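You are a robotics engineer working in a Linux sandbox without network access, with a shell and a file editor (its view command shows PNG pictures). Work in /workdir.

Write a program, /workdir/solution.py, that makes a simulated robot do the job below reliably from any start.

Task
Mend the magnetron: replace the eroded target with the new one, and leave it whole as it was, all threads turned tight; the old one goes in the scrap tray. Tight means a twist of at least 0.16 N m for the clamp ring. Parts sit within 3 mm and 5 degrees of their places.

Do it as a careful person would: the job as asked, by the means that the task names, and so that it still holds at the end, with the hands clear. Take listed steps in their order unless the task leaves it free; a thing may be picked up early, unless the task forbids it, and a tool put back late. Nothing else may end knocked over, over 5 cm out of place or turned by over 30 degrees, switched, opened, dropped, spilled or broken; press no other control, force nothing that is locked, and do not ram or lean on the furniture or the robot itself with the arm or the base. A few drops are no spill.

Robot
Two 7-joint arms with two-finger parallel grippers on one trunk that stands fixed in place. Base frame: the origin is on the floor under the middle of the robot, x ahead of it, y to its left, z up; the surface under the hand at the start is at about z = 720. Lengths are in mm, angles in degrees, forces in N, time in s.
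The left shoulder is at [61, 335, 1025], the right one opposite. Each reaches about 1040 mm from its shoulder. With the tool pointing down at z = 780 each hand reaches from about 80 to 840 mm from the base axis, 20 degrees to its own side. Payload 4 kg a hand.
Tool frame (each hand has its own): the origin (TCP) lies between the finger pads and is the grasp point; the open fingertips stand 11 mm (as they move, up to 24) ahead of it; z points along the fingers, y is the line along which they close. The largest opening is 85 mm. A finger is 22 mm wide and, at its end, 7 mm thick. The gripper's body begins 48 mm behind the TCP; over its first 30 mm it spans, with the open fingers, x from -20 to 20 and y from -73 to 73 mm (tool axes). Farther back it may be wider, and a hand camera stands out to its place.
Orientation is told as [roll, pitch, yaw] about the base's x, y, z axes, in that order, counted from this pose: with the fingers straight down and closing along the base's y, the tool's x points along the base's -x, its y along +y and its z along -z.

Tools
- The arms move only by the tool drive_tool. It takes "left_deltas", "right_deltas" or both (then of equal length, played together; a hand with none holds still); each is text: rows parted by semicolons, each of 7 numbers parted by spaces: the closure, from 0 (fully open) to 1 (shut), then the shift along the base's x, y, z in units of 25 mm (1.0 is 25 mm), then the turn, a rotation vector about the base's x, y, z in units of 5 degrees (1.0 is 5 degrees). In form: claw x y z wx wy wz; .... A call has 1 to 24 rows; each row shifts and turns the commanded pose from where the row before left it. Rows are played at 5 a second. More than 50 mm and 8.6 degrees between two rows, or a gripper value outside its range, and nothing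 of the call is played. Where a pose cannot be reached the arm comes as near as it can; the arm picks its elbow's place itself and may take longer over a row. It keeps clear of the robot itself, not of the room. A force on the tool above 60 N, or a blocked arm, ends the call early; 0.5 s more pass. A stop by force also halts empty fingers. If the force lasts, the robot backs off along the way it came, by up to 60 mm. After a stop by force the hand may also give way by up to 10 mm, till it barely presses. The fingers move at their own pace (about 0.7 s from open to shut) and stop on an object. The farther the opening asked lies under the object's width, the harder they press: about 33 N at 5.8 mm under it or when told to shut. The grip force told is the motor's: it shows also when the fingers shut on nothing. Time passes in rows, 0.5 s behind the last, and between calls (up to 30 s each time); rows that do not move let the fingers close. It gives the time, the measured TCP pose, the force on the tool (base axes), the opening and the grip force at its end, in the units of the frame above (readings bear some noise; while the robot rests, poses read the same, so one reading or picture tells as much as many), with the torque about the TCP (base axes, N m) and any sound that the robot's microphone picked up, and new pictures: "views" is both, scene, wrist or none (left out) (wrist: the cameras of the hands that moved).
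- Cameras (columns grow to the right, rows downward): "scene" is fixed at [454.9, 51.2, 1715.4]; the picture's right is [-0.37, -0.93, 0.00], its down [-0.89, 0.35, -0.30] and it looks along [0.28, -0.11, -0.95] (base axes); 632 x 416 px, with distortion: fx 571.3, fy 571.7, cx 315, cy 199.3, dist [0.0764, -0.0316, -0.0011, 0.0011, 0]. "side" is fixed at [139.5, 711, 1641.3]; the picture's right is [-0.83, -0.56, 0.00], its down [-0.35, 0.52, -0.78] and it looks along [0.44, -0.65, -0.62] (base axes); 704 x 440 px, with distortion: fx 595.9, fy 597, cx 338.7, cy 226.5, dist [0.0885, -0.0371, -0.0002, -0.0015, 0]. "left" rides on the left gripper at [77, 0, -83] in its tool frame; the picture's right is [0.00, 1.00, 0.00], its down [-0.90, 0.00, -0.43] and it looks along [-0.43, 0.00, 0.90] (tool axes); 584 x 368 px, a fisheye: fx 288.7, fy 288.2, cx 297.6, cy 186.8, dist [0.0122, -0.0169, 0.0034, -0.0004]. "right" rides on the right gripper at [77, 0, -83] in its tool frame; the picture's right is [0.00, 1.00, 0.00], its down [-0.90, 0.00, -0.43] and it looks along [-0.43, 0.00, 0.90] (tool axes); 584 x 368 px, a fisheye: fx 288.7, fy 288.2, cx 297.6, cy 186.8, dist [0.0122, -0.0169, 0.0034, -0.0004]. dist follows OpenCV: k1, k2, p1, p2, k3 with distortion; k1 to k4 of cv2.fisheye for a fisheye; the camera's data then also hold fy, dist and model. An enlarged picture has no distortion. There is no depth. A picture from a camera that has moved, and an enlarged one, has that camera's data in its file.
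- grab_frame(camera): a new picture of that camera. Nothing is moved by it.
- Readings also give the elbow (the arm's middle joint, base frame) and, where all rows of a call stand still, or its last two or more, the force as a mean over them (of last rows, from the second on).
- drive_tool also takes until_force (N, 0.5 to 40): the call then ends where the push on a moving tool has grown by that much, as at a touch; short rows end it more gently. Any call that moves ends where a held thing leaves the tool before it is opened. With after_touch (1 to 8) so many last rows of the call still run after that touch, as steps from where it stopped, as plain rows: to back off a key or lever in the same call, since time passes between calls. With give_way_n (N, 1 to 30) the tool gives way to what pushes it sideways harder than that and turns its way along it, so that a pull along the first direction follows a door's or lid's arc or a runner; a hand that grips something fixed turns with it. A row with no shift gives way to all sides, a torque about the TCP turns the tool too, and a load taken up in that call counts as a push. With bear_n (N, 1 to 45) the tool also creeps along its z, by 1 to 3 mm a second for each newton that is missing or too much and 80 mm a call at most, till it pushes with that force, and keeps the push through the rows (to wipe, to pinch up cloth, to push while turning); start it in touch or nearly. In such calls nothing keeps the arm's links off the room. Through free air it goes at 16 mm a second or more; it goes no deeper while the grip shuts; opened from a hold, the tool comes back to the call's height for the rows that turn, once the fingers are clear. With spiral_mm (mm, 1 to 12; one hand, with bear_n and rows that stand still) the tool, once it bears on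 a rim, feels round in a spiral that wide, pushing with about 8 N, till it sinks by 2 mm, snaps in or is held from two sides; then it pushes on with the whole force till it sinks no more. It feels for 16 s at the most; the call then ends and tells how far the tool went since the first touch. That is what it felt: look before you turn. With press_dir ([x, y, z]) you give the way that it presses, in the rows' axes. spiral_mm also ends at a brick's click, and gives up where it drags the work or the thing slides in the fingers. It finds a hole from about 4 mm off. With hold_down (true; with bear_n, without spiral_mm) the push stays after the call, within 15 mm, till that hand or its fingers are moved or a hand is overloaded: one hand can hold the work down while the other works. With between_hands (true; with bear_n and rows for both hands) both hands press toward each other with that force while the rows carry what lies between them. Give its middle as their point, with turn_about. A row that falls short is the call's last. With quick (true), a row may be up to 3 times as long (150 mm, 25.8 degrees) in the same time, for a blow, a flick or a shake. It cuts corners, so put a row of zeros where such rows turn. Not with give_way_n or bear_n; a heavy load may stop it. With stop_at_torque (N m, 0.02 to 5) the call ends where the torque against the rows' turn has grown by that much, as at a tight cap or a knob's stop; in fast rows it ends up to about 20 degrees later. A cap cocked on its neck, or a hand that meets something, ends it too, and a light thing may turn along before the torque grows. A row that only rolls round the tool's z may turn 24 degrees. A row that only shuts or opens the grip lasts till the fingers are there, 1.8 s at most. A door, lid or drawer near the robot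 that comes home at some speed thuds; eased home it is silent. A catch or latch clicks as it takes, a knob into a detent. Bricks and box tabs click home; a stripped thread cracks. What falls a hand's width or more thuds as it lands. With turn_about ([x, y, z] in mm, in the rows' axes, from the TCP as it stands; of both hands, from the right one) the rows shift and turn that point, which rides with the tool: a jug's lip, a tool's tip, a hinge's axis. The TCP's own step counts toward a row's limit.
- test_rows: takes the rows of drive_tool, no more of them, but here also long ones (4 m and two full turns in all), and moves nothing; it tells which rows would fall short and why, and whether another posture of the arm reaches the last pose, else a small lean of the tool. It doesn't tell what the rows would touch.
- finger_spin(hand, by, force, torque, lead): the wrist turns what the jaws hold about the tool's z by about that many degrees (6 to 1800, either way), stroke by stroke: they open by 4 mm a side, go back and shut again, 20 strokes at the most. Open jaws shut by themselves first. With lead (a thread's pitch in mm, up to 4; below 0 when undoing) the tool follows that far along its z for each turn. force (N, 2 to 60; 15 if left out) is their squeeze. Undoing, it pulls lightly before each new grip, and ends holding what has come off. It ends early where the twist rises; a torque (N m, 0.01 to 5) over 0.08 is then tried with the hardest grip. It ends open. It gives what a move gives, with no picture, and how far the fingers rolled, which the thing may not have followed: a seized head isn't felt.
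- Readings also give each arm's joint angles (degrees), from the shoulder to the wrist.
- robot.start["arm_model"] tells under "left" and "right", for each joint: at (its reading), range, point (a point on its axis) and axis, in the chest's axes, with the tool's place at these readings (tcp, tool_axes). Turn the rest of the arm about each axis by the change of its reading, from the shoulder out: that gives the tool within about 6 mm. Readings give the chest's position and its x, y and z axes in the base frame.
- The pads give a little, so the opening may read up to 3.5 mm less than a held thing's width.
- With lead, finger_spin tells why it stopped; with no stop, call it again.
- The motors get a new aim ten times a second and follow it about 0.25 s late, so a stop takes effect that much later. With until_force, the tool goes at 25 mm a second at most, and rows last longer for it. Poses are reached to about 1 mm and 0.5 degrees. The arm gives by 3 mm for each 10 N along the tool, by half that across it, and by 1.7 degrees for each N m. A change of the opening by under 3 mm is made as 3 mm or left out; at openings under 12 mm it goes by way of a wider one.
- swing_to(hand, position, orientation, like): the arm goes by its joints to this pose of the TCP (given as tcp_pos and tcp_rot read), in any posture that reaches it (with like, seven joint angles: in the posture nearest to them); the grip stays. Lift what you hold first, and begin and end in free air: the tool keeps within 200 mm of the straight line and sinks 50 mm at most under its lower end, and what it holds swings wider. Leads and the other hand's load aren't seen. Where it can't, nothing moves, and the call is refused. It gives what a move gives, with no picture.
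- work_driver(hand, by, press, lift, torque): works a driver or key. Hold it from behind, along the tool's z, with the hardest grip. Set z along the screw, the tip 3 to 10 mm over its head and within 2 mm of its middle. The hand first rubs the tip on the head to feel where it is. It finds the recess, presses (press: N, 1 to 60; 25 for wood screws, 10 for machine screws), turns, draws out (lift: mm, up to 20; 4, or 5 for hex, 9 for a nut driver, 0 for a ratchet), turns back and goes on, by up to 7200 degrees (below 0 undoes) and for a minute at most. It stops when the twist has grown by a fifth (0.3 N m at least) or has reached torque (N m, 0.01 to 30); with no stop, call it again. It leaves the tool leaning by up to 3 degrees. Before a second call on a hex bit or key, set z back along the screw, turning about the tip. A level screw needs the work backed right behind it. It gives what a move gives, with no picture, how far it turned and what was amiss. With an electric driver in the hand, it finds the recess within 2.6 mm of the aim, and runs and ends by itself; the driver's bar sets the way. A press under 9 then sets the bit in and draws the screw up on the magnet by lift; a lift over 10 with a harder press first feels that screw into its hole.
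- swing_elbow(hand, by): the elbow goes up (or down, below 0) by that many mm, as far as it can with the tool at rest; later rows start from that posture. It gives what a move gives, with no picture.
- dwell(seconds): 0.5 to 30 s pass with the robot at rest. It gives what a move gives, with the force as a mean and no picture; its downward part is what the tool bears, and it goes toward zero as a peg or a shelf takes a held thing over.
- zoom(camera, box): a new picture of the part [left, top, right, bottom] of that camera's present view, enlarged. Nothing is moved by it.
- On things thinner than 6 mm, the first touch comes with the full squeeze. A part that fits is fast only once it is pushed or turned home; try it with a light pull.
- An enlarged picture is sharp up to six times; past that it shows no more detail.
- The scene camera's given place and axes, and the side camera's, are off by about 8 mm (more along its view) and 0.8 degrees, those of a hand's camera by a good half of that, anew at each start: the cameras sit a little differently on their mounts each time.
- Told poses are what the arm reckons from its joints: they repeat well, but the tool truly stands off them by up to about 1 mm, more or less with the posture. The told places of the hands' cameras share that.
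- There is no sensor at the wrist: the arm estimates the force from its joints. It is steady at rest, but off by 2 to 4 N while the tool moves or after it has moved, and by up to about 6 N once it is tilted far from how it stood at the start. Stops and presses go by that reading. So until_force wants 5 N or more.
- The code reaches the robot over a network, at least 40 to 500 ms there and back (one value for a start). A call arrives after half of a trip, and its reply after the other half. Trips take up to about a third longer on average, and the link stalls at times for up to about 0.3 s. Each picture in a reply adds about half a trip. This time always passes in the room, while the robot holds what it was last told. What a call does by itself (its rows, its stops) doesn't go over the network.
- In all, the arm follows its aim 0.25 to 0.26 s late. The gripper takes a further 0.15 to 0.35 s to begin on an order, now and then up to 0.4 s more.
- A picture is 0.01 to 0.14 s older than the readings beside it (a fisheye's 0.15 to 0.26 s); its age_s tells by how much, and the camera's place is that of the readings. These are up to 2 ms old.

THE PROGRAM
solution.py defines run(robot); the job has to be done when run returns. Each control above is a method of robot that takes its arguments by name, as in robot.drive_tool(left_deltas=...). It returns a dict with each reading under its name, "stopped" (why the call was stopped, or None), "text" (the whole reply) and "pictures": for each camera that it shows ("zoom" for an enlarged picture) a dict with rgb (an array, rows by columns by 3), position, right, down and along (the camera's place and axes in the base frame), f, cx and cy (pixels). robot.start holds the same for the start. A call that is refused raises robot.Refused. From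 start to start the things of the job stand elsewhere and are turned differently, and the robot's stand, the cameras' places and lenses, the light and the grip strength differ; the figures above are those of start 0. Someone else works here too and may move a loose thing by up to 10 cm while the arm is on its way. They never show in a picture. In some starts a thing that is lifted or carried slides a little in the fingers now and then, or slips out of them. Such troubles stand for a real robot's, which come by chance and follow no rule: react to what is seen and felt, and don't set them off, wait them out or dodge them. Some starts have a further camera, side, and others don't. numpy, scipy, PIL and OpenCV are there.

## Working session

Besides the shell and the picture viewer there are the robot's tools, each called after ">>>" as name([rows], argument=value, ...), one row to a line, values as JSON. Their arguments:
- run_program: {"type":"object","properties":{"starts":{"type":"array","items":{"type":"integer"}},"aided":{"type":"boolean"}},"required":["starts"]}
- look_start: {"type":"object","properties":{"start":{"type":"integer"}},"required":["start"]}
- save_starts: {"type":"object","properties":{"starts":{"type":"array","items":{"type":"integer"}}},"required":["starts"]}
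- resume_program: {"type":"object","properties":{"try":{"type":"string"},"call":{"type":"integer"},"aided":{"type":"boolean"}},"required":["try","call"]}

Start 0 reads:
time: 0.0
left_tcp_pos: [448.8, 99.7, 1065.5]
left_tcp_rot: [0.0, 0.0, 0.0]
left_force: [0.0, 0.0, 0.0]
left_wrist_torque: [-0.01, 0.0, -0.01]
left_opening: 85.0
left_grip_force: 0.1
left_joint angles: [14.2, 21.6, -24.5, 78.2, 8.8, 82.1, 141.6]
left_elbow: [209.0, 297.9, 1417.2]
right_tcp_pos: [454.5, -298.8, 1092.9]
right_tcp_rot: [0.0, -0.2, 0.0]
right_force: [0.0, -0.1, 0.0]
right_wrist_torque: [0.0, 0.03, -0.01]
right_opening: 85.0
right_grip_force: 0.0
right_joint angles: [-44.8, 30.0, -81.4, 83.6, 29.8, 91.1, 145.4]
right_elbow: [198.0, -481.9, 1391.9]
chest position: [0.2, -0.1, 1024.7]
chest axes: [[1.0, 0.0, 0.0], [0.0, 1.0, 0.0], [0.0, 0.0, 1.0]]
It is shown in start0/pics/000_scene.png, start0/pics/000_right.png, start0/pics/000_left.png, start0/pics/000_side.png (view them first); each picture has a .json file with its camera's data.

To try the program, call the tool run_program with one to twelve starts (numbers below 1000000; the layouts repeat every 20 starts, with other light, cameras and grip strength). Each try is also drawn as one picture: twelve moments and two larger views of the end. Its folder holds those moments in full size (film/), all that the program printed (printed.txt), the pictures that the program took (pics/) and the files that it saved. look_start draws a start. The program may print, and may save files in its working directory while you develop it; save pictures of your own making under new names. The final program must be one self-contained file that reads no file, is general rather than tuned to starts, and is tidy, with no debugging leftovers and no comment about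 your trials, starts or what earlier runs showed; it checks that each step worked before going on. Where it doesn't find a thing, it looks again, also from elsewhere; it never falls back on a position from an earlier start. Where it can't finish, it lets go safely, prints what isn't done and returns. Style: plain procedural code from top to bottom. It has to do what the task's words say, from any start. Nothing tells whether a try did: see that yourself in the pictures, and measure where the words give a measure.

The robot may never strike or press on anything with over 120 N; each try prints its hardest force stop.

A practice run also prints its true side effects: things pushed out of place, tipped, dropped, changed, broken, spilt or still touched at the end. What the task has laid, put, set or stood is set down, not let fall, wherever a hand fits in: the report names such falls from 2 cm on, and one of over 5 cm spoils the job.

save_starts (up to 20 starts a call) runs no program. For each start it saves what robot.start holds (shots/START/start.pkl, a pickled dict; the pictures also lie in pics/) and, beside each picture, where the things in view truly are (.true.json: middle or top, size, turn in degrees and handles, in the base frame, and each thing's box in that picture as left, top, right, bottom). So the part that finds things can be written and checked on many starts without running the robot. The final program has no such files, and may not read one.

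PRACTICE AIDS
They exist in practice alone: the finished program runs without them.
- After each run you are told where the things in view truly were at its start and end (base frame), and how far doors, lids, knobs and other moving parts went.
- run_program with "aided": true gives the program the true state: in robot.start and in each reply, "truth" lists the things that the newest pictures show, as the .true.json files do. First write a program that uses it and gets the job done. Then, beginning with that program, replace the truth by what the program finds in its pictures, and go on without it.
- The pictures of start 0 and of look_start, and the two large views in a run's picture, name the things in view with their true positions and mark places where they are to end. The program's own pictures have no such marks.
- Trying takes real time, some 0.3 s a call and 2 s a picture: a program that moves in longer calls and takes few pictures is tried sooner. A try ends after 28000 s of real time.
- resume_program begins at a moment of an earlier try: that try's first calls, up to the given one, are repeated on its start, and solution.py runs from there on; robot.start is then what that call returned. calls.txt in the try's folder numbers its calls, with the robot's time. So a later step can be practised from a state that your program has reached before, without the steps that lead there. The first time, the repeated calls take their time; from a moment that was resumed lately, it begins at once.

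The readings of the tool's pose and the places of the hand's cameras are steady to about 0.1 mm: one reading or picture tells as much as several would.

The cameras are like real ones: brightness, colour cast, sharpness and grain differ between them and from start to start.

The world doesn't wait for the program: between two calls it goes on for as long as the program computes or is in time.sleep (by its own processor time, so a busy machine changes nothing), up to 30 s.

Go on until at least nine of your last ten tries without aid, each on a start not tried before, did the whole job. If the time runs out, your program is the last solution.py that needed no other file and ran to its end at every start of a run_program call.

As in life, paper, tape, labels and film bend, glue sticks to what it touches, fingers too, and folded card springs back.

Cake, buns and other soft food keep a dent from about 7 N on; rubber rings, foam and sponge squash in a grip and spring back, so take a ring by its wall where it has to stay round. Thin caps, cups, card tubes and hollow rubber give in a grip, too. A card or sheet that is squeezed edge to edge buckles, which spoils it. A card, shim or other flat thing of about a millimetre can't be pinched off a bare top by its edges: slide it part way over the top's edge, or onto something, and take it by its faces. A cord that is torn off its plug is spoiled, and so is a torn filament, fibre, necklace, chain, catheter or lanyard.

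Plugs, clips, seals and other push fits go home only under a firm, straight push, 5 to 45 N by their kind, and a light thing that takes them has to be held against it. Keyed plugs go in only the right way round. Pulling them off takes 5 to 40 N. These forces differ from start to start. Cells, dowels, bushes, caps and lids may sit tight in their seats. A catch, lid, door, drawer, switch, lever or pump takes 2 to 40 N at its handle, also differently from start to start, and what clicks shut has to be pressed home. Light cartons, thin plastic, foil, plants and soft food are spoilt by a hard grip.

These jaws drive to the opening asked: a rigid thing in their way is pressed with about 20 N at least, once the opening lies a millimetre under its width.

```bash
cd /workdir; ls -laR . | head -50; cat start0/pics/*.json; nproc; free -g; python3 -c "import numpy, scipy, cv2, PIL; print(numpy.__version__, scipy.__version__, cv2.__version__, PIL.__version__)"
```

```text
.:
total 16
drwxr-xr-x  4 agent agent 4096 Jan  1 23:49 .
drwxr-xr-x 22 root  root  4096 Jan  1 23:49 ..
drwxr-xr-x  2 agent agent 4096 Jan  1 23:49 pics
drwxr-xr-x  3 agent agent 4096 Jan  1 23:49 start0

./pics:
total 8
drwxr-xr-x 2 agent agent 4096 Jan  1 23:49 .
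drwxr-xr-x 4 agent agent 4096 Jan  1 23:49 ..

./start0:
total 12
drwxr-xr-x 3 agent agent 4096 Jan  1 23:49 .
drwxr-xr-x 4 agent agent 4096 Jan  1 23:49 ..
drwxr-xr-x 2 agent agent 4096 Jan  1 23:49 pics

./start0/pics:
total 1372
drwxr-xr-x 2 agent agent   4096 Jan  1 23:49 .
drwxr-xr-x 3 agent agent   4096 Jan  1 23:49 ..
-rw-r--r-- 1 agent agent    266 Jan  1  1970 000_left.json
-rw-r--r-- 1 agent agent 312090 Jan  1  1970 000_left.png
-rw-r--r-- 1 agent agent    270 Jan  1  1970 000_right.json
-rw-r--r-- 1 agent agent 285795 Jan  1  1970 000_right.png
-rw-r--r-- 1 agent agent    275 Jan  1  1970 000_scene.json
-rw-r--r-- 1 agent agent 362258 Jan  1  1970 000_scene.png
-rw-r--r-- 1 agent agent    275 Jan  1  1970 000_side.json
-rw-r--r-- 1 agent agent 410848 Jan  1  1970 000_side.png
{"position": [371.3, 99.1, 1149.4], "right": [-0.0008, 1.0, 0.0], "down": [0.9026, 0.0007, 0.4304], "along": [0.4304, 0.0003, -0.9026], "f": 288.7, "cx": 297.6, "cy": 186.8, "fy": 288.2, "dist": [0.0122, -0.0169, 0.0034, -0.0004], "model": "fisheye", "age_s": 0.189}{"position": [376.8, -298.8, 1176.5], "right": [-0.001, 1.0, 0.0001], "down": [0.9012, 0.0009, 0.4334], "along": [0.4334, 0.0006, -0.9012], "f": 288.7, "cx": 297.6, "cy": 186.8, "fy": 288.2, "dist": [0.0122, -0.0169, 0.0034, -0.0004], "model": "fisheye", "age_s": 0.223}{"position": [454.9, 51.2, 1715.4], "right": [-0.3714, -0.9285, 0.0], "down": [-0.8855, 0.3542, -0.3007], "along": [0.2792, -0.1117, -0.9537], "f": 571.3, "cx": 315.0, "cy": 199.3, "fy": 571.7, "dist": [0.0764, -0.0316, -0.0011, 0.0011, 0], "model": "radial", "age_s": 0.086}{"position": [139.5, 711.0, 1641.3], "right": [-0.831, -0.5562, 0.0], "down": [-0.3455, 0.5163, -0.7836], "along": [0.4358, -0.6512, -0.6213], "f": 595.9, "cx": 338.7, "cy": 226.5, "fy": 597.0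, "dist": [0.0885, -0.0371, -0.0002, -0.0015, 0], "model": "radial", "age_s": 0.09}2
               total        used        free      shared  buff/cache   available
Mem:               3           0           3           0           0           3
Swap:              0           0           0
2.3.5 1.16.1 4.12.0 12.3.0
```

View /workdir/start0/pics/000_scene.png

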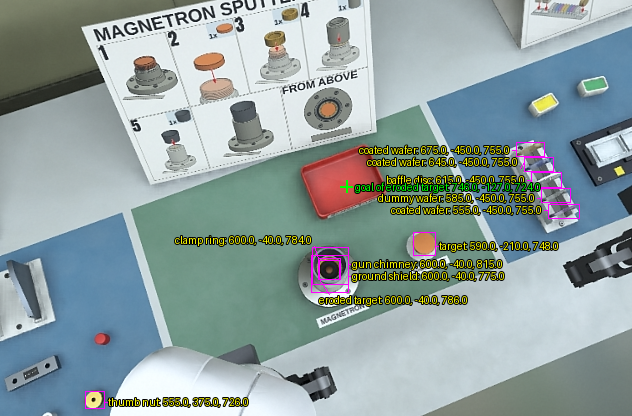

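View /workdir/start0/pics/000_side.png

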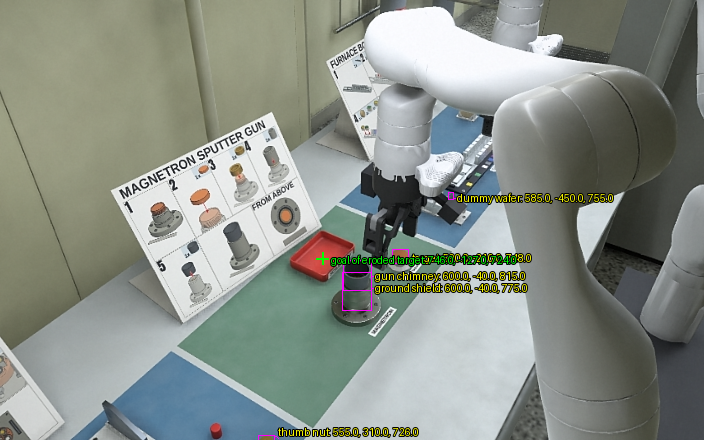

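View /workdir/start0/pics/000_left.png

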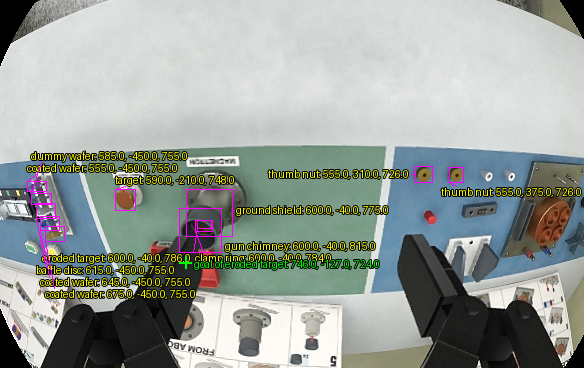

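View /workdir/start0/pics/000_right.png

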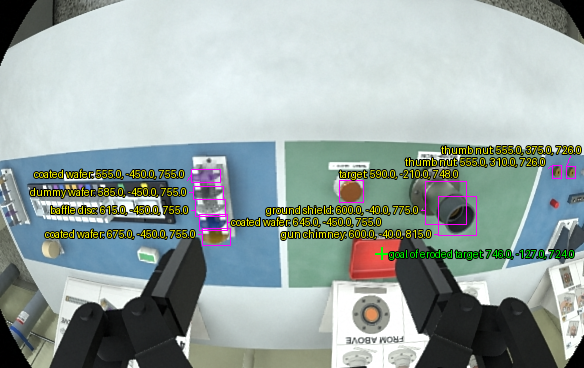

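>>> save_starts(starts=[0,1,2,3,4,5,6,7,8,9,10,11,12,13,14,15,16,17,18,19])

```text
shots/0: start.pkl, pics/000_scene.true.json, pics/000_right.true.json, pics/000_left.true.json, pics/000_side.true.json
shots/1: start.pkl, pics/000_scene.true.json, pics/000_right.true.json, pics/000_left.true.json, pics/000_side.true.json
shots/2: start.pkl, pics/000_scene.true.json, pics/000_right.true.json, pics/000_left.true.json, pics/000_side.true.json
shots/3: start.pkl, pics/000_scene.true.json, pics/000_right.true.json, pics/000_left.true.json, pics/000_side.true.json
shots/4: start.pkl, pics/000_scene.true.json, pics/000_right.true.json, pics/000_left.true.json, pics/000_side.true.json
shots/5: start.pkl, pics/000_scene.true.json, pics/000_right.true.json, pics/000_left.true.json, pics/000_side.true.json
shots/6: start.pkl, pics/000_scene.true.json, pics/000_right.true.json, pics/000_left.true.json, pics/000_side.true.json
shots/7: start.pkl, pics/000_scene.true.json, pics/000_right.true.json, pics/000_left.true.json, pics/000_side.true.json
shots/8: start.pkl, pics/000_scene.true.json, pics/000_right.true.json, pics/000_left.true.json, pics/000_side.true.json
shots/9: start.pkl, pics/000_scene.true.json, pics/000_right.true.json, pics/000_left.true.json, pics/000_side.true.json
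shots/10: start.pkl, pics/000_scene.true.json, pics/000_right.true.json, pics/000_left.true.json, pics/000_side.true.json
shots/11: start.pkl, pics/000_scene.true.json, pics/000_right.true.json, pics/000_left.true.json, pics/000_side.true.json
shots/12: start.pkl, pics/000_scene.true.json, pics/000_right.true.json, pics/000_left.true.json, pics/000_side.true.json
shots/13: start.pkl, pics/000_scene.true.json, pics/000_right.true.json, pics/000_left.true.json, pics/000_side.true.json
shots/14: start.pkl, pics/000_scene.true.json, pics/000_right.true.json, pics/000_left.true.json, pics/000_side.true.json
shots/15: start.pkl, pics/000_scene.true.json, pics/000_right.true.json, pics/000_left.true.json, pics/000_side.true.json
shots/16: start.pkl, pics/000_scene.true.json, pics/000_right.true.json, pics/000_left.true.json, pics/000_side.true.json
shots/17: start.pkl, pics/000_scene.true.json, pics/000_right.true.json, pics/000_left.true.json, pics/000_side.true.json
shots/18: start.pkl, pics/000_scene.true.json, pics/000_right.true.json, pics/000_left.true.json, pics/000_side.true.json
shots/19: start.pkl, pics/000_scene.true.json, pics/000_right.true.json, pics/000_left.true.json, pics/000_side.true.json
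```

```bash
cd /workdir; ls -R shots/0; cat shots/0/pics/000_scene.true.json; echo; python3 -c "
import pickle
d=pickle.load(open('shots/0/start.pkl','rb'))
for k,v in d.items():
    if k=='pictures':
        for c,p in v.items(): print(c,{a:(b if a!='rgb' else b.shape) for a,b in p.items()})
    else: print(k,':',v)
"
```

```text
shots/0:
pics
start.pkl

shots/0/pics:
000_left.json
000_left.png
000_left.true.json
000_right.json
000_right.png
000_right.true.json
000_scene.json
000_scene.png
000_scene.true.json
000_side.json
000_side.png
000_side.true.json
{"time_s": 0.0, "things": [{"name": "target", "centre": [590.0, -210.0, 748.0], "size": [38.0, 38.0, 8.0], "yaw": -90.0, "tilt": 0, "foot_top_z": [744.0, 752.0], "box": [413, 232, 435, 255]}, {"name": "ground shield", "centre": [600.0, -40.0, 775.0], "size": [59.0, 59.0, 58.0], "yaw": -90.0, "tilt": 0, "foot_top_z": [746.0, 804.0], "box": [311, 255, 348, 292]}, {"name": "gun chimney", "centre": [600.0, -40.0, 815.0], "size": [56.0, 56.0, 34.0], "yaw": -90.0, "tilt": 0, "foot_top_z": [798.0, 832.0], "box": [312, 247, 348, 284]}, {"name": "clamp ring", "centre": [600.0, -40.0, 784.0], "size": [50.0, 50.0, 19.0], "yaw": -90.0, "tilt": 0, "foot_top_z": [774.0, 793.0], "box": [318, 258, 340, 279]}, {"name": "eroded target", "centre": [600.0, -40.0, 786.0], "size": [38.0, 38.0, 8.0], "yaw": -90.0, "tilt": 0, "foot_top_z": [782.0, 790.0], "box": [319, 260, 339, 279]}, {"name": "scrap", "top": [746.0, -127.0, 724.0], "size": [124.0, 94.0], "yaw": -90.0}, {"name": "coated wafer", "centre": [555.0, -450.0, 755.0], "size": [1.0, 51.0, 51.0], "yaw": 0.0, "tilt": 0, "foot_top_z": [730.0, 780.0], "box": [548, 204, 579, 218]}, {"name": "dummy wafer", "centre": [585.0, -450.0, 755.0], "size": [1.0, 51.0, 51.0], "yaw": 0.0, "tilt": 0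, "foot_top_z": [730.0, 780.0], "box": [541, 188, 570, 202]}, {"name": "baffle disc", "centre": [615.0, -450.0, 755.0], "size": [3.0, 51.0, 51.0], "yaw": 0.0, "tilt": 0, "foot_top_z": [730.0, 780.0], "box": [531, 172, 561, 187]}, {"name": "thumb nut", "centre": [555.0, 310.0, 726.0], "size": [25.0, 25.0, 13.0], "yaw": -90.0, "tilt": 0, "foot_top_z": [720.0, 733.0]}, {"name": "coated wafer", "centre": [645.0, -450.0, 755.0], "size": [1.0, 51.0, 51.0], "yaw": 0.0, "tilt": 0, "foot_top_z": [730.0, 780.0], "box": [524, 157, 553, 171]}, {"name": "coated wafer", "centre": [675.0, -450.0, 755.0], "size": [1.0, 51.0, 51.0], "yaw": 0.0, "tilt": 0, "foot_top_z": [730.0, 780.0], "box": [516, 142, 544, 156]}, {"name": "thumb nut", "centre": [555.0, 375.0, 726.0], "size": [25.0, 25.0, 13.0], "yaw": -90.0, "tilt": 0, "foot_top_z": [720.0, 733.0], "box": [85, 391, 104, 408]}]}
stopped : None
text : time: 0.0
left_tcp_pos: [448.8, 99.7, 1065.5]
left_tcp_rot: [0.0, 0.0, 0.0]
left_force: [0.0, 0.0, 0.0]
left_wrist_torque: [-0.01, 0.0, -0.01]
left_opening: 85.0
left_grip_force: 0.1
left_joint angles: [14.2, 21.6, -24.5, 78.2, 8.8, 82.1, 141.6]
left_elbow: [209.0, 297.9, 1417.2]
right_tcp_pos: [454.5, -298.8, 1092.9]
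right_tcp_rot: [0.0, -0.2, 0.0]
right_force: [0.0, -0.1, 0.0]
right_wrist_torque: [0.0, 0.03, -0.01]
right_opening: 85.0
right_grip_force: 0.0
right_joint angles: [-44.8, 30.0, -81.4, 83.6, 29.8, 91.1, 145.4]
right_elbow: [198.0, -481.9, 1391.9]
chest position: [0.2, -0.1, 1024.7]
chest axes: [[1.0, 0.0, 0.0], [0.0, 1.0, 0.0], [0.0, 0.0, 1.0]]
time : 0.0
left_tcp_pos : [448.8, 99.7, 1065.5]
left_tcp_rot : [0.0, 0.0, 0.0]
left_force : [0.0, 0.0, 0.0]
left_wrist_torque : [-0.01, 0.0, -0.01]
left_opening : 85.0
left_grip_force : 0.1
left_joint angles : [14.2, 21.6, -24.5, 78.2, 8.8, 82.1, 141.6]
left_elbow : [209.0, 297.9, 1417.2]
right_tcp_pos : [454.5, -298.8, 1092.9]
right_tcp_rot : [0.0, -0.2, 0.0]
right_force : [0.0, -0.1, 0.0]
right_wrist_torque : [0.0, 0.03, -0.01]
right_opening : 85.0
right_grip_force : 0.0
right_joint angles : [-44.8, 30.0, -81.4, 83.6, 29.8, 91.1, 145.4]
right_elbow : [198.0, -481.9, 1391.9]
chest position : [0.2, -0.1, 1024.7]
chest axes : [[1.0, 0.0, 0.0], [0.0, 1.0, 0.0], [0.0, 0.0, 1.0]]
scene {'position': array([ 454.9,   51.2, 1715.4]), 'right': array([-0.3714, -0.9285,  0.    ]), 'down': array([-0.8855,  0.3542, -0.3007]), 'along': array([ 0.2792, -0.1117, -0.9537]), 'f': 571.3, 'cx': 315.0, 'cy': 199.3, 'fy': 571.7, 'dist': array([ 0.0764, -0.0316, -0.0011,  0.0011,  0.    ]), 'model': 'radial', 'age_s': 0.086, 'rgb': (416, 632, 3)}
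right {'position': array([ 376.8, -298.8, 1176.5]), 'right': array([-1.e-03,  1.e+00,  1.e-04]), 'down': array([9.012e-01, 9.000e-04, 4.334e-01]), 'along': array([ 4.334e-01,  6.000e-04, -9.012e-01]), 'f': 288.7, 'cx': 297.6, 'cy': 186.8, 'fy': 288.2, 'dist': array([ 0.0122, -0.0169,  0.0034, -0.0004]), 'model': 'fisheye', 'age_s': 0.223, 'rgb': (368, 584, 3)}
left {'position': array([ 371.3,   99.1, 1149.4]), 'right': array([-8.e-04,  1.e+00,  0.e+00]), 'down': array([9.026e-01, 7.000e-04, 4.304e-01]), 'along': array([ 4.304e-01,  3.000e-04, -9.026e-01]), 'f': 288.7, 'cx': 297.6, 'cy': 186.8, 'fy': 288.2, 'dist': array([ 0.0122, -0.0169,  0.0034, -0.0004]), 'model': 'fisheye', 'age_s': 0.189, 'rgb': (368, 584, 3)}
side {'position': array([ 139.5,  711. , 1641.3]), 'right': array([-0.831 , -0.5562,  0.    ]), 'down': array([-0.3455,  0.5163, -0.7836]), 'along': array([ 0.4358, -0.6512, -0.6213]), 'f': 595.9, 'cx': 338.7, 'cy': 226.5, 'fy': 597.0, 'dist': array([ 0.0885, -0.0371, -0.0002, -0.0015,  0.    ]), 'model': 'radial', 'age_s': 0.09, 'rgb': (440, 704, 3)}
arm_model : {'left': {'at': [14.25, 21.55, -24.46, 78.21, 8.83, 82.12, 141.59], 'range': [[-175.0, 175.0], [-126.0, 126.0], [-175.0, 175.0], [2.0, 145.0], [-175.0, 175.0], [-117.0, 117.0], [-175.0, 175.0]], 'point': [[60.0, 330.0, -128.4], [61.3, 335.2, 0.0], [137.8, 322.4, 195.7], [208.9, 298.3, 392.3], [366.9, 165.1, 364.7], [449.0, 99.8, 350.1], [448.9, 99.7, 182.7]], 'axis': [[0.0, 0.0, -1.0], [0.2461, 0.9692, 0.0], [0.356, -0.0904, 0.9301], [0.5972, 0.7875, -0.1521], [0.7763, -0.6152, -0.1373], [0.6211, 0.7837, 0.0], [-0.0001, 0.0001, -1.0]], 'slides': [False, False, False, False, False, False, False], 'tcp': [448.9, 99.7, 40.6], 'tool_axes': [[-1.0, -0.0003, 0.0001], [-0.0003, 1.0, 0.0001], [-0.0001, 0.0001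, -1.0]]}, 'right': {'at': [-44.76, 30.05, -81.42, 83.58, 29.77, 91.12, 145.41], 'range': [[-175.0, 175.0], [-126.0, 126.0], [-175.0, 175.0], [2.0, 145.0], [-175.0, 175.0], [-117.0, 117.0], [-175.0, 175.0]], 'point': [[60.0, -330.0, -128.4], [56.2, -333.8, 0.0], [126.5, -412.5, 182.1], [198.1, -482.2, 367.4], [366.4, -359.3, 375.2], [453.4, -299.0, 377.6], [453.9, -298.8, 210.2]], 'axis': [[0.0, 0.0, 1.0], [0.7042, 0.71, 0.0], [-0.3555, 0.3526, -0.8656], [-0.5027, 0.7087, 0.4951], [-0.8228, -0.5679, -0.0225], [-0.5681, 0.823, -0.0015], [-0.0032, -0.0004, 1.0]], 'slides': [False, False, False, False, False, False, False], 'tcp': [454.4, -298.7, 68.1], 'tool_axes': [[-1.0, -0.0004, -0.0032], [-0.0004, 1.0, 0.0004], [0.0032, 0.0004, -1.0]]}}
```

```bash
cd /workdir; python3 -c "
import pickle,json,glob
for s in range(20):
    T={}
    for f in glob.glob(f'shots/{s}/pics/*.true.json'):
        for t in json.load(open(f))['things']:
            T[t['name']]=t
    d=pickle.load(open(f'shots/{s}/start.pkl','rb'))
    print(s,list(d['pictures']), d['left_tcp_pos'],d['right_tcp_pos'], d['chest position'], d['pictures']['scene']['position'], d['pictures']['scene']['rgb'].shape, d['pictures']['left']['rgb'].shape)
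    for n in ['target','ground shield','gun chimney','clamp ring','eroded target','scrap']:
        t=T.get(n)
        if t: print('    ',n,t.get('centre',t.get('top')),t['size'],t['yaw'],t.get('foot_top_z'))
    print('    ',[n for n in T if n not in ['target','ground shield','gun chimney','clamp ring','eroded target','scrap']])
"
python3 - <<'E'
import cv2,pickle,numpy as np
ims=[]
for s in range(20):
    d=pickle.load(open(f'/workdir/shots/{s}/start.pkl','rb'))
    im=cv2.resize(d['pictures']['scene']['rgb'][:,:,::-1],(480,316))
    cv2.putText(im,str(s),(5,25),0,1,(0,0,255),2)
    ims.append(im)
cv2.imwrite('/workdir/pics/all_scene.png',np.vstack([np.hstack(ims[i*4:i*4+4]) for i in range(5)]))
E
```

```text
0 ['scene', 'right', 'left', 'side'] [448.8, 99.7, 1065.5] [454.5, -298.8, 1092.9] [0.2, -0.1, 1024.7] [ 454.9   51.2 1715.4] (416, 632, 3) (368, 584, 3)
     target [590.0, -210.0, 748.0] [38.0, 38.0, 8.0] -90.0 [744.0, 752.0]
     ground shield [600.0, -40.0, 775.0] [59.0, 59.0, 58.0] -90.0 [746.0, 804.0]
     gun chimney [600.0, -40.0, 815.0] [56.0, 56.0, 34.0] -90.0 [798.0, 832.0]
     clamp ring [600.0, -40.0, 784.0] [50.0, 50.0, 19.0] -90.0 [774.0, 793.0]
     eroded target [600.0, -40.0, 786.0] [38.0, 38.0, 8.0] -90.0 [782.0, 790.0]
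     scrap [746.0, -127.0, 724.0] [124.0, 94.0] -90.0 None
     ['coated wafer', 'dummy wafer', 'baffle disc', 'thumb nut']
1 ['scene', 'right', 'left', 'side'] [453.4, 75.7, 1050.4] [409.1, -209.6, 1094.5] [-0.1, -0.0, 1024.8] [ 724.6   82.4 1681.3] (416, 632, 3) (368, 584, 3)
     target [640.0, -260.0, 748.0] [38.0, 38.0, 8.0] -90.0 [744.0, 752.0]
     ground shield [650.0, -90.0, 775.0] [59.0, 59.0, 58.0] -90.0 [746.0, 804.0]
     gun chimney [650.0, -90.0, 815.0] [56.0, 56.0, 34.0] -90.0 [798.0, 832.0]
     clamp ring [650.0, -90.0, 784.0] [50.0, 50.0, 19.0] -90.0 [774.0, 793.0]
     eroded target [650.0, -90.0, 786.0] [38.0, 38.0, 8.0] -90.0 [782.0, 790.0]
     scrap [678.0, 34.0, 724.0] [124.0, 94.0] -105.0 None
     ['scrap tray', 'thumb nut']
2 ['scene', 'right', 'left', 'side'] [489.4, 384.8, 1028.2] [438.6, -137.7, 1064.0] [-0.0, 0.1, 1025.0] [ 740.2  116.5 1671.2] (416, 632, 3) (368, 584, 3)
     target [590.0, -60.0, 748.0] [38.0, 38.0, 8.0] -90.0 [744.0, 752.0]
     ground shield [600.0, 110.0, 775.0] [59.0, 59.0, 58.0] -90.0 [746.0, 804.0]
     gun chimney [600.0, 110.0, 815.0] [56.0, 56.0, 34.0] -90.0 [798.0, 832.0]
     clamp ring [600.0, 110.0, 784.0] [50.0, 50.0, 19.0] -90.0 [774.0, 793.0]
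     eroded target [600.0, 110.0, 786.0] [38.0, 38.0, 8.0] -90.0 [782.0, 790.0]
     scrap [604.0, 247.0, 724.0] [124.0, 94.0] -95.0 None
     ['thumb nut', 'water cap', 'scrap tray', 'coated wafer', 'ceramic insulator', 'dummy wafer', 'baffle disc', 'emitter block']
3 ['scene', 'right', 'left', 'side'] [426.7, 172.0, 1082.9] [463.0, -285.2, 1088.0] [0.0, -0.1, 1024.9] [ 430.5    9.4 1695. ] (416, 632, 3) (368, 584, 3)
     target [540.0, -210.0, 748.0] [38.0, 38.0, 8.0] -90.0 [744.0, 752.0]
     ground shield [550.0, -40.0, 775.0] [59.0, 59.0, 58.0] -90.0 [746.0, 804.0]
     gun chimney [550.0, -40.0, 815.0] [56.0, 56.0, 34.0] -90.0 [798.0, 832.0]
     clamp ring [550.0, -40.0, 784.0] [50.0, 50.0, 19.0] -90.0 [774.0, 793.0]
     eroded target [550.0, -40.0, 786.0] [38.0, 38.0, 8.0] -90.0 [782.0, 790.0]
     scrap [533.0, 149.0, 724.0] [124.0, 94.0] -65.0 None
     ['scrap tray', 'coated wafer', 'dummy wafer', 'baffle disc', 'thumb nut', 'water cap']
4 ['scene', 'right', 'left', 'side'] [431.9, 157.7, 1105.9] [464.5, -282.3, 1053.2] [-0.0, -0.0, 1024.8] [ 729.3 -223.2 1719.8] (416, 632, 3) (368, 584, 3)
     target [590.0, -210.0, 748.0] [38.0, 38.0, 8.0] -90.0 [744.0, 752.0]
     ground shield [600.0, -40.0, 775.0] [59.0, 59.0, 58.0] -90.0 [746.0, 804.0]
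     gun chimney [600.0, -40.0, 815.0] [56.0, 56.0, 34.0] -90.0 [798.0, 832.0]
     clamp ring [600.0, -40.0, 784.0] [50.0, 50.0, 19.0] -90.0 [774.0, 793.0]
     eroded target [600.0, -40.0, 786.0] [38.0, 38.0, 8.0] -90.0 [782.0, 790.0]
     scrap [707.0, 108.0, 724.0] [124.0, 94.0] -80.0 None
     ['coated wafer', 'dummy wafer', 'baffle disc', 'thumb nut']
5 ['scene', 'right', 'left', 'side'] [455.5, 63.4, 1100.7] [442.4, -315.7, 1067.9] [-0.1, -0.1, 1025.0] [ 384.3 -142.7 1694.7] (416, 632, 3) (368, 584, 3)
     target [640.0, -260.0, 748.0] [38.0, 38.0, 8.0] -90.0 [744.0, 752.0]
     ground shield [650.0, -90.0, 775.0] [59.0, 59.0, 58.0] -90.0 [746.0, 804.0]
     gun chimney [650.0, -90.0, 815.0] [56.0, 56.0, 34.0] -90.0 [798.0, 832.0]
     clamp ring [650.0, -90.0, 784.0] [50.0, 50.0, 19.0] -90.0 [774.0, 793.0]
     eroded target [650.0, -90.0, 786.0] [38.0, 38.0, 8.0] -90.0 [782.0, 790.0]
     scrap [752.0, -174.0, 724.0] [124.0, 94.0] -118.0 None
     ['coated wafer', 'dummy wafer', 'baffle disc', 'thumb nut']
6 ['scene', 'right', 'left', 'side'] [451.8, 302.6, 1064.1] [448.0, -103.6, 1099.6] [-0.0, -0.0, 1024.8] [ 308.7   48.1 1736.7] (416, 632, 3) (368, 584, 3)
     target [590.0, -110.0, 748.0] [38.0, 38.0, 8.0] -90.0 [744.0, 752.0]
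     ground shield [600.0, 60.0, 775.0] [59.0, 59.0, 58.0] -90.0 [746.0, 804.0]
     gun chimney [600.0, 60.0, 815.0] [56.0, 56.0, 34.0] -90.0 [798.0, 832.0]
     clamp ring [600.0, 60.0, 784.0] [50.0, 50.0, 19.0] -90.0 [774.0, 793.0]
     eroded target [600.0, 60.0, 786.0] [38.0, 38.0, 8.0] -90.0 [782.0, 790.0]
     scrap [552.0, 247.0, 724.0] [124.0, 94.0] -73.0 None
     ['scrap tray', 'thumb nut', 'water cap', 'ceramic insulator', 'coated wafer', 'dummy wafer']
7 ['scene', 'right', 'left', 'side'] [465.9, 279.9, 1103.1] [514.8, -173.3, 1014.0] [-0.2, -0.0, 1024.8] [ 545.4  -69.3 1728.2] (416, 632, 3) (368, 584, 3)
     target [640.0, -110.0, 748.0] [38.0, 38.0, 8.0] -90.0 [744.0, 752.0]
     ground shield [650.0, 60.0, 775.0] [59.0, 59.0, 58.0] -90.0 [746.0, 804.0]
     gun chimney [650.0, 60.0, 815.0] [56.0, 56.0, 34.0] -90.0 [798.0, 832.0]
     clamp ring [650.0, 60.0, 784.0] [50.0, 50.0, 19.0] -90.0 [774.0, 793.0]
     eroded target [650.0, 60.0, 786.0] [38.0, 38.0, 8.0] -90.0 [782.0, 790.0]
     scrap [731.0, 208.0, 724.0] [124.0, 94.0] -83.0 None
     ['coated wafer', 'dummy wafer', 'baffle disc', 'thumb nut']
8 ['scene', 'right', 'left', 'side'] [435.9, 146.2, 1064.5] [473.4, -267.2, 1014.0] [0.0, -0.3, 1024.8] [ 115.9  -89.  2029.4] (416, 632, 3) (368, 584, 3)
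     target [590.0, -210.0, 748.0] [38.0, 38.0, 8.0] -90.0 [744.0, 752.0]
     ground shield [600.0, -40.0, 775.0] [59.0, 59.0, 58.0] -90.0 [746.0, 804.0]
     gun chimney [600.0, -40.0, 815.0] [56.0, 56.0, 34.0] -90.0 [798.0, 832.0]
     clamp ring [600.0, -40.0, 784.0] [50.0, 50.0, 19.0] -90.0 [774.0, 793.0]
     eroded target [600.0, -40.0, 786.0] [38.0, 38.0, 8.0] -90.0 [782.0, 790.0]
     scrap [545.0, 179.0, 724.0] [124.0, 94.0] -81.0 None
     ['coated wafer', 'dummy wafer', 'baffle disc', 'scrap tray', 'thumb nut', 'water cap']
9 ['scene', 'right', 'left', 'side'] [401.7, 223.3, 1098.0] [440.8, -127.0, 1060.9] [-0.0, 0.1, 1025.0] [ 346.7   45.8 1679.4] (416, 632, 3) (368, 584, 3)
     target [590.0, -110.0, 748.0] [38.0, 38.0, 8.0] -90.0 [744.0, 752.0]
     ground shield [600.0, 60.0, 775.0] [59.0, 59.0, 58.0] -90.0 [746.0, 804.0]
     gun chimney [600.0, 60.0, 815.0] [56.0, 56.0, 34.0] -90.0 [798.0, 832.0]
     clamp ring [600.0, 60.0, 784.0] [50.0, 50.0, 19.0] -90.0 [774.0, 793.0]
     eroded target [600.0, 60.0, 786.0] [38.0, 38.0, 8.0] -90.0 [782.0, 790.0]
     scrap [588.0, 214.0, 724.0] [124.0, 94.0] -119.0 None
     ['coated wafer', 'dummy wafer', 'scrap tray', 'baffle disc', 'thumb nut']
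10 ['scene', 'right', 'left', 'side'] [505.2, 281.7, 1020.6] [508.7, -191.9, 1022.3] [-0.0, -0.0, 1024.7] [ 308.8   29.8 1643. ] (416, 632, 3) (368, 584, 3)
     target [640.0, -110.0, 748.0] [38.0, 38.0, 8.0] -90.0 [744.0, 752.0]
     ground shield [650.0, 60.0, 775.0] [59.0, 59.0, 58.0] -90.0 [746.0, 804.0]
     gun chimney [650.0, 60.0, 815.0] [56.0, 56.0, 34.0] -90.0 [798.0, 832.0]
     clamp ring [650.0, 60.0, 784.0] [50.0, 50.0, 19.0] -90.0 [774.0, 793.0]
     eroded target [650.0, 60.0, 786.0] [38.0, 38.0, 8.0] -90.0 [782.0, 790.0]
     scrap [679.0, 222.0, 724.0] [124.0, 94.0] -107.0 None
     ['coated wafer', 'thumb nut', 'dummy wafer', 'scrap tray', 'baffle disc', 'water cap', 'ceramic insulator']
11 ['scene', 'right', 'left', 'side'] [521.0, 154.3, 1017.2] [488.4, -239.0, 1043.7] [-0.1, 0.0, 1024.8] [ 297.9  -96.  1693.5] (416, 632, 3) (368, 584, 3)
     target [640.0, -260.0, 748.0] [38.0, 38.0, 8.0] -90.0 [744.0, 752.0]
     ground shield [650.0, -90.0, 775.0] [59.0, 59.0, 58.0] -90.0 [746.0, 804.0]
     gun chimney [650.0, -90.0, 815.0] [56.0, 56.0, 34.0] -90.0 [798.0, 832.0]
     clamp ring [650.0, -90.0, 784.0] [50.0, 50.0, 19.0] -90.0 [774.0, 793.0]
     eroded target [650.0, -90.0, 786.0] [38.0, 38.0, 8.0] -90.0 [782.0, 790.0]
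     scrap [664.0, 78.0, 724.0] [124.0, 94.0] -83.0 None
     ['thumb nut', 'scrap tray', 'water cap', 'ceramic insulator', 'coated wafer', 'emitter block', 'dummy wafer', 'baffle disc']
12 ['scene', 'right', 'left', 'side'] [437.0, 142.1, 1087.1] [417.3, -193.4, 1101.1] [-0.1, -0.1, 1024.8] [ 296.6   23.2 1681.9] (416, 632, 3) (368, 584, 3)
     target [540.0, -210.0, 748.0] [38.0, 38.0, 8.0] -90.0 [744.0, 752.0]
     ground shield [550.0, -40.0, 775.0] [59.0, 59.0, 58.0] -90.0 [746.0, 804.0]
     gun chimney [550.0, -40.0, 815.0] [56.0, 56.0, 34.0] -90.0 [798.0, 832.0]
     clamp ring [550.0, -40.0, 784.0] [50.0, 50.0, 19.0] -90.0 [774.0, 793.0]
     eroded target [550.0, -40.0, 786.0] [38.0, 38.0, 8.0] -90.0 [782.0, 790.0]
     scrap [477.0, 132.0, 724.0] [124.0, 94.0] -120.0 None
     ['scrap tray', 'thumb nut', 'water cap', 'coated wafer', 'dummy wafer']
13 ['scene', 'right', 'left', 'side'] [477.6, 258.6, 1043.9] [447.4, -106.7, 1111.1] [0.0, -0.1, 1024.8] [ 702.1  111.1 1740.5] (416, 632, 3) (368, 584, 3)
     target [590.0, -110.0, 748.0] [38.0, 38.0, 8.0] -90.0 [744.0, 752.0]
     ground shield [600.0, 60.0, 775.0] [59.0, 59.0, 58.0] -90.0 [746.0, 804.0]
     gun chimney [600.0, 60.0, 815.0] [56.0, 56.0, 34.0] -90.0 [798.0, 832.0]
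     clamp ring [600.0, 60.0, 784.0] [50.0, 50.0, 19.0] -90.0 [774.0, 793.0]
     eroded target [600.0, 60.0, 786.0] [38.0, 38.0, 8.0] -90.0 [782.0, 790.0]
     scrap [601.0, 276.0, 724.0] [124.0, 94.0] -126.0 None
     ['scrap tray', 'thumb nut', 'water cap', 'ceramic insulator', 'coated wafer']
14 ['scene', 'right', 'left', 'side'] [424.1, 177.8, 1103.6] [440.0, -134.0, 1099.4] [0.1, 0.1, 1024.8] [ 712.8  146.6 1702.8] (416, 632, 3) (368, 584, 3)
     target [640.0, -160.0, 748.0] [38.0, 38.0, 8.0] -90.0 [744.0, 752.0]
     ground shield [650.0, 10.0, 775.0] [59.0, 59.0, 58.0] -90.0 [746.0, 804.0]
     gun chimney [650.0, 10.0, 815.0] [56.0, 56.0, 34.0] -90.0 [798.0, 832.0]
     clamp ring [650.0, 10.0, 784.0] [50.0, 50.0, 19.0] -90.0 [774.0, 793.0]
     eroded target [650.0, 10.0, 786.0] [38.0, 38.0, 8.0] -90.0 [782.0, 790.0]
     scrap [622.0, 181.0, 724.0] [124.0, 94.0] -87.0 None
     ['scrap tray']
15 ['scene', 'right', 'left', 'side'] [486.7, 241.1, 1072.1] [429.4, -163.8, 1108.6] [-0.0, -0.0, 1024.9] [  51.6  170.7 1961.1] (416, 632, 3) (368, 584, 3)
     target [540.0, -110.0, 748.0] [38.0, 38.0, 8.0] -90.0 [744.0, 752.0]
     ground shield [550.0, 60.0, 775.0] [59.0, 59.0, 58.0] -90.0 [746.0, 804.0]
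     gun chimney [550.0, 60.0, 815.0] [56.0, 56.0, 34.0] -90.0 [798.0, 832.0]
     clamp ring [550.0, 60.0, 784.0] [50.0, 50.0, 19.0] -90.0 [774.0, 793.0]
     eroded target [550.0, 60.0, 786.0] [38.0, 38.0, 8.0] -90.0 [782.0, 790.0]
     scrap [484.0, 263.0, 724.0] [124.0, 94.0] -106.0 None
     ['scrap tray', 'thumb nut', 'coated wafer', 'water cap', 'dummy wafer', 'baffle disc']
16 ['scene', 'right', 'left', 'side'] [464.7, 282.0, 1065.6] [375.1, -30.4, 1014.5] [0.1, -0.1, 1024.9] [ 183.2  119.9 1676.1] (416, 632, 3) (368, 584, 3)
     target [540.0, -60.0, 748.0] [38.0, 38.0, 8.0] -90.0 [744.0, 752.0]
     ground shield [550.0, 110.0, 775.0] [59.0, 59.0, 58.0] -90.0 [746.0, 804.0]
     gun chimney [550.0, 110.0, 815.0] [56.0, 56.0, 34.0] -90.0 [798.0, 832.0]
     clamp ring [550.0, 110.0, 784.0] [50.0, 50.0, 19.0] -90.0 [774.0, 793.0]
     eroded target [550.0, 110.0, 786.0] [38.0, 38.0, 8.0] -90.0 [782.0, 790.0]
     scrap [484.0, 339.0, 724.0] [124.0, 94.0] -93.0 None
     ['scrap tray', 'thumb nut', 'coated wafer', 'dummy wafer', 'water cap', 'baffle disc']
17 ['scene', 'right', 'left', 'side'] [434.8, 149.4, 1048.5] [431.2, -158.7, 1081.1] [-0.1, -0.1, 1024.9] [ 1.0510e+02 -1.1000e+00  1.9753e+03] (416, 632, 3) (368, 584, 3)
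     target [540.0, -160.0, 748.0] [38.0, 38.0, 8.0] -90.0 [744.0, 752.0]
     ground shield [550.0, 10.0, 775.0] [59.0, 59.0, 58.0] -90.0 [746.0, 804.0]
     gun chimney [550.0, 10.0, 815.0] [56.0, 56.0, 34.0] -90.0 [798.0, 832.0]
     clamp ring [550.0, 10.0, 784.0] [50.0, 50.0, 19.0] -90.0 [774.0, 793.0]
     eroded target [550.0, 10.0, 786.0] [38.0, 38.0, 8.0] -90.0 [782.0, 790.0]
     scrap [576.0, 171.0, 724.0] [124.0, 94.0] -111.0 None
     ['scrap tray', 'thumb nut', 'coated wafer', 'dummy wafer', 'baffle disc', 'water cap', 'magnetron leaflet']
18 ['scene', 'right', 'left', 'side'] [424.4, 176.7, 1090.1] [414.2, -199.3, 1096.0] [-0.0, 0.0, 1024.9] [ 159.9  -43.8 1708.3] (416, 632, 3) (368, 584, 3)
     target [540.0, -110.0, 748.0] [38.0, 38.0, 8.0] -90.0 [744.0, 752.0]
     ground shield [550.0, 60.0, 775.0] [59.0, 59.0, 58.0] -90.0 [746.0, 804.0]
     gun chimney [550.0, 60.0, 815.0] [56.0, 56.0, 34.0] -90.0 [798.0, 832.0]
     clamp ring [550.0, 60.0, 784.0] [50.0, 50.0, 19.0] -90.0 [774.0, 793.0]
     eroded target [550.0, 60.0, 786.0] [38.0, 38.0, 8.0] -90.0 [782.0, 790.0]
     scrap [418.0, 44.0, 724.0] [124.0, 94.0] -10.0 None
     ['coated wafer', 'scrap tray', 'dummy wafer', 'baffle disc', 'thumb nut']
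19 ['scene', 'right', 'left', 'side'] [501.4, 208.9, 1010.4] [426.5, -171.7, 1075.6] [-0.1, 0.0, 1025.0] [ 787.5   15.8 1704.6] (416, 632, 3) (368, 584, 3)
     target [540.0, -160.0, 748.0] [38.0, 38.0, 8.0] -90.0 [744.0, 752.0]
     ground shield [550.0, 10.0, 775.0] [59.0, 59.0, 58.0] -90.0 [746.0, 804.0]
     gun chimney [550.0, 10.0, 815.0] [56.0, 56.0, 34.0] -90.0 [798.0, 832.0]
     clamp ring [550.0, 10.0, 784.0] [50.0, 50.0, 19.0] -90.0 [774.0, 793.0]
     eroded target [550.0, 10.0, 786.0] [38.0, 38.0, 8.0] -90.0 [782.0, 790.0]
     scrap [650.0, 168.0, 724.0] [124.0, 94.0] -102.0 None
     ['thumb nut', 'scrap tray', 'water cap', 'coated wafer', 'ceramic insulator', 'dummy wafer', 'baffle disc', 'emitter block', 'pole piece']
```

View /workdir/pics/all_scene.png

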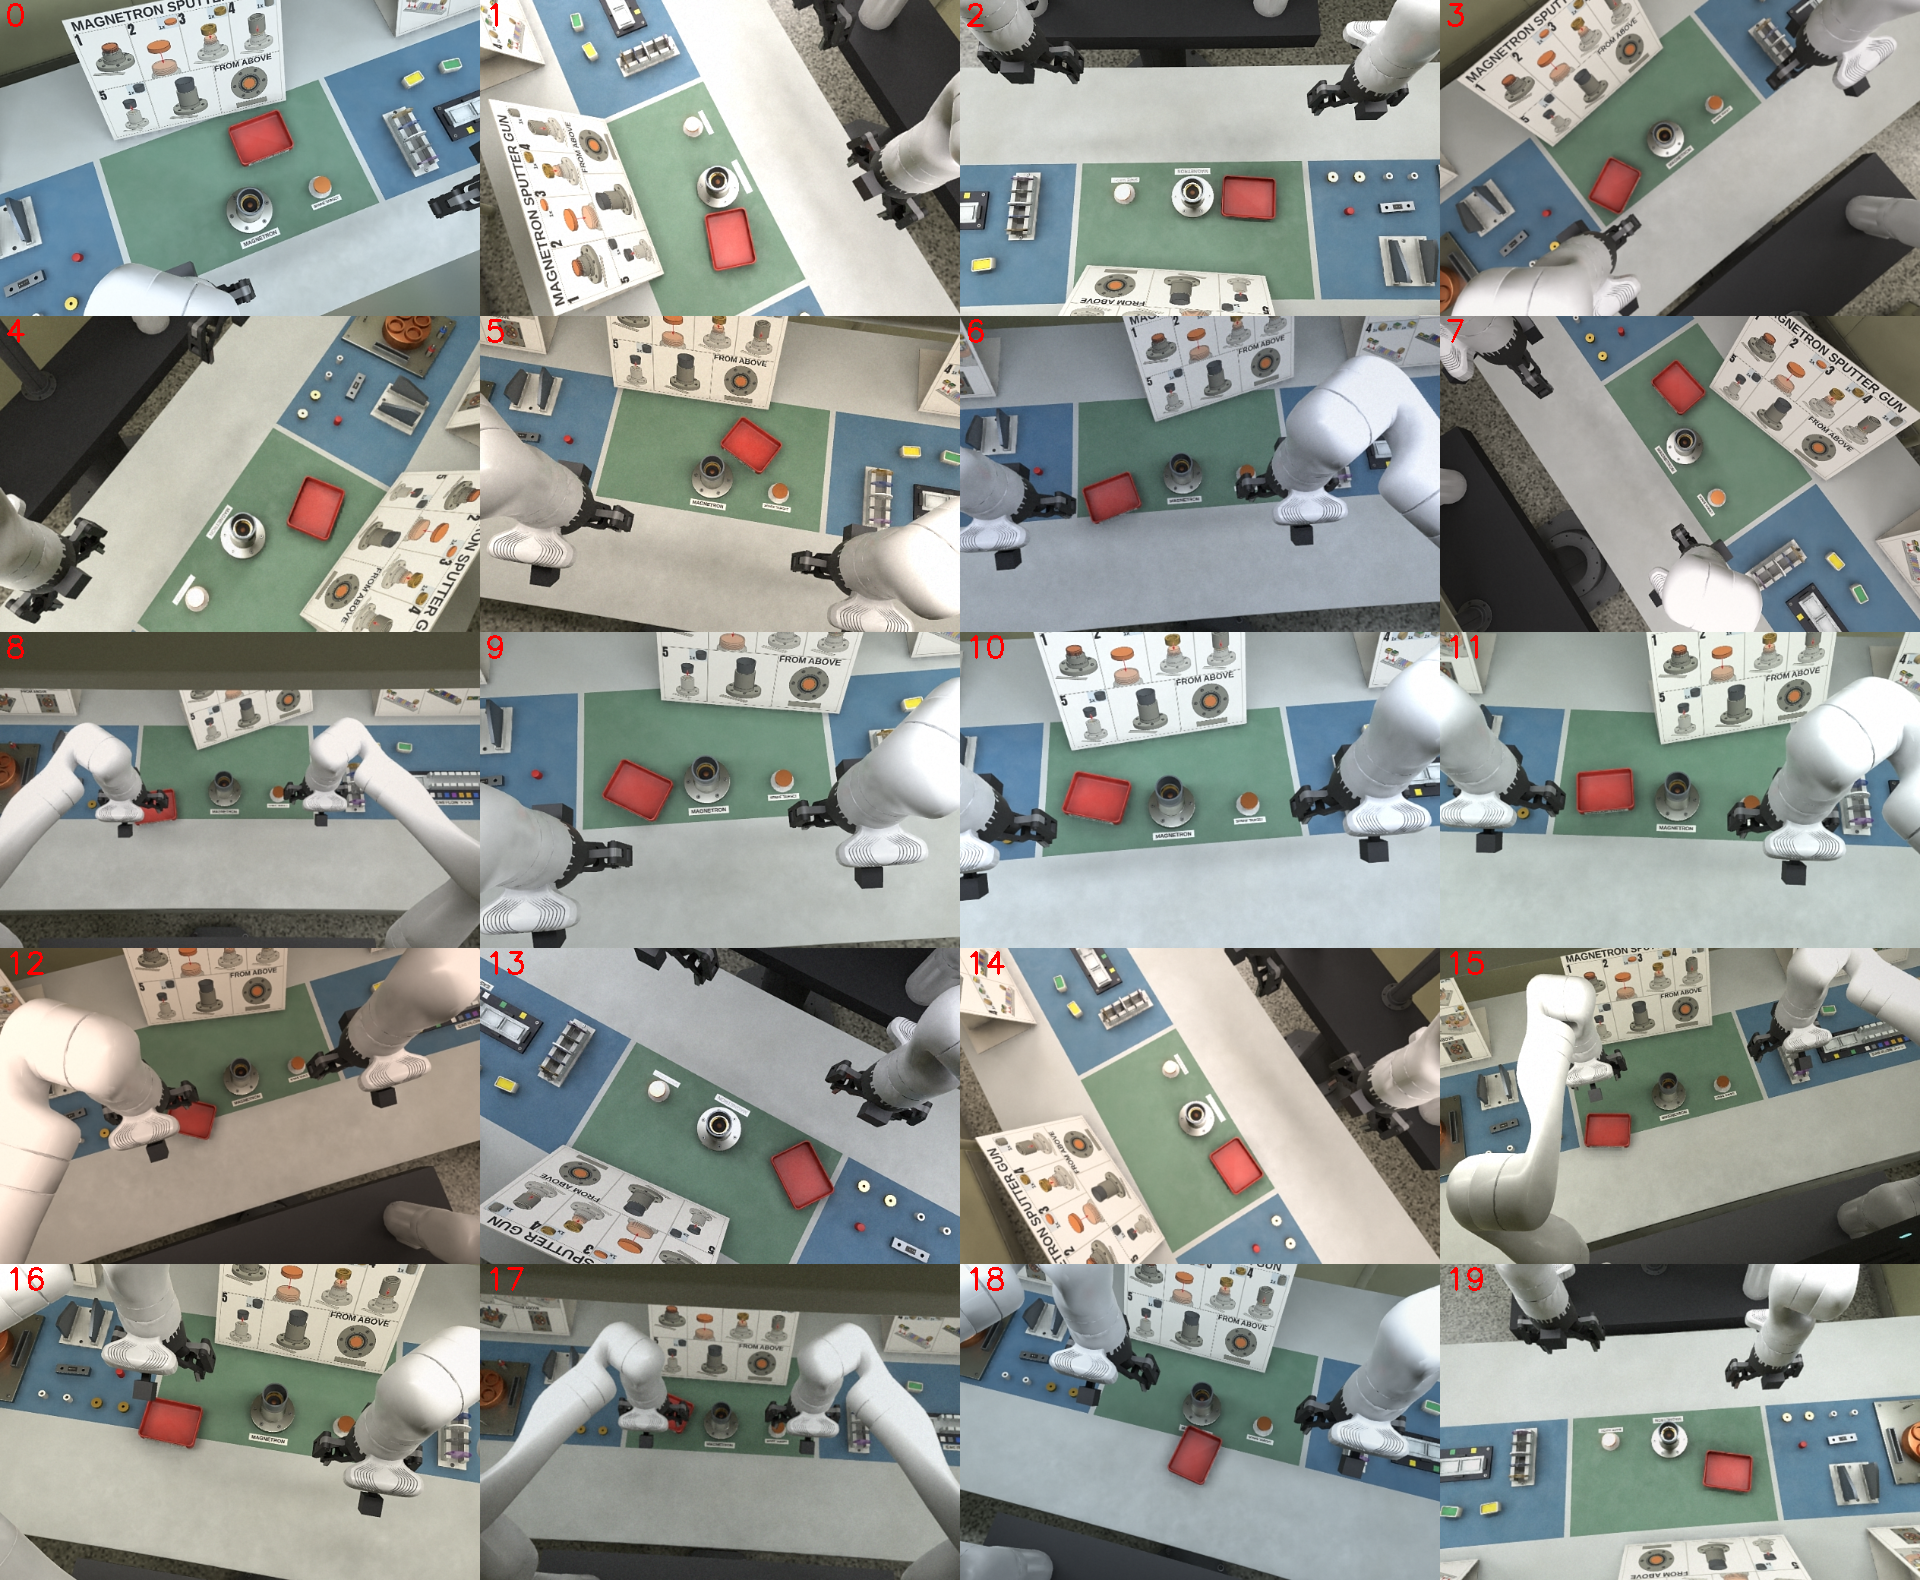

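```bash
cd /workdir; cat > solution.py <<'E'
import numpy as np, cv2
from scipy.spatial.transform import Rotation as Rot
def save(name,p):
    cv2.imwrite(name+'.png',p['rgb'][:,:,::-1])
def run(robot):
    r=robot.zoom(camera='scene',box=[70,0,390,200]); save('board',r['pictures']['zoom'])
    print({k:v for k,v in r['pictures']['zoom'].items() if k!='rgb'}, r['pictures']['zoom']['rgb'].shape)
    r=robot.zoom(camera='scene',box=[90,10,230,110]); save('board1',r['pictures']['zoom'])
    r=robot.zoom(camera='scene',box=[240,0,380,100]); save('board2',r['pictures']['zoom'])
    r=robot.zoom(camera='scene',box=[110,90,290,190]); save('board3',r['pictures']['zoom'])
    r=robot.zoom(camera='side',box=[310,240,410,340]); save('gun_side',r['pictures']['zoom'])
    r=robot.zoom(camera='right',box=[320,140,500,260]); save('gun_r',r['pictures']['zoom'])
    print({k:v for k,v in r['pictures']['zoom'].items() if k!='rgb'}, r['pictures']['zoom']['rgb'].shape)
    print(r['text'])
    print([m for m in dir(robot) if not m.startswith('_')])
E
```

```text
(no output)
```

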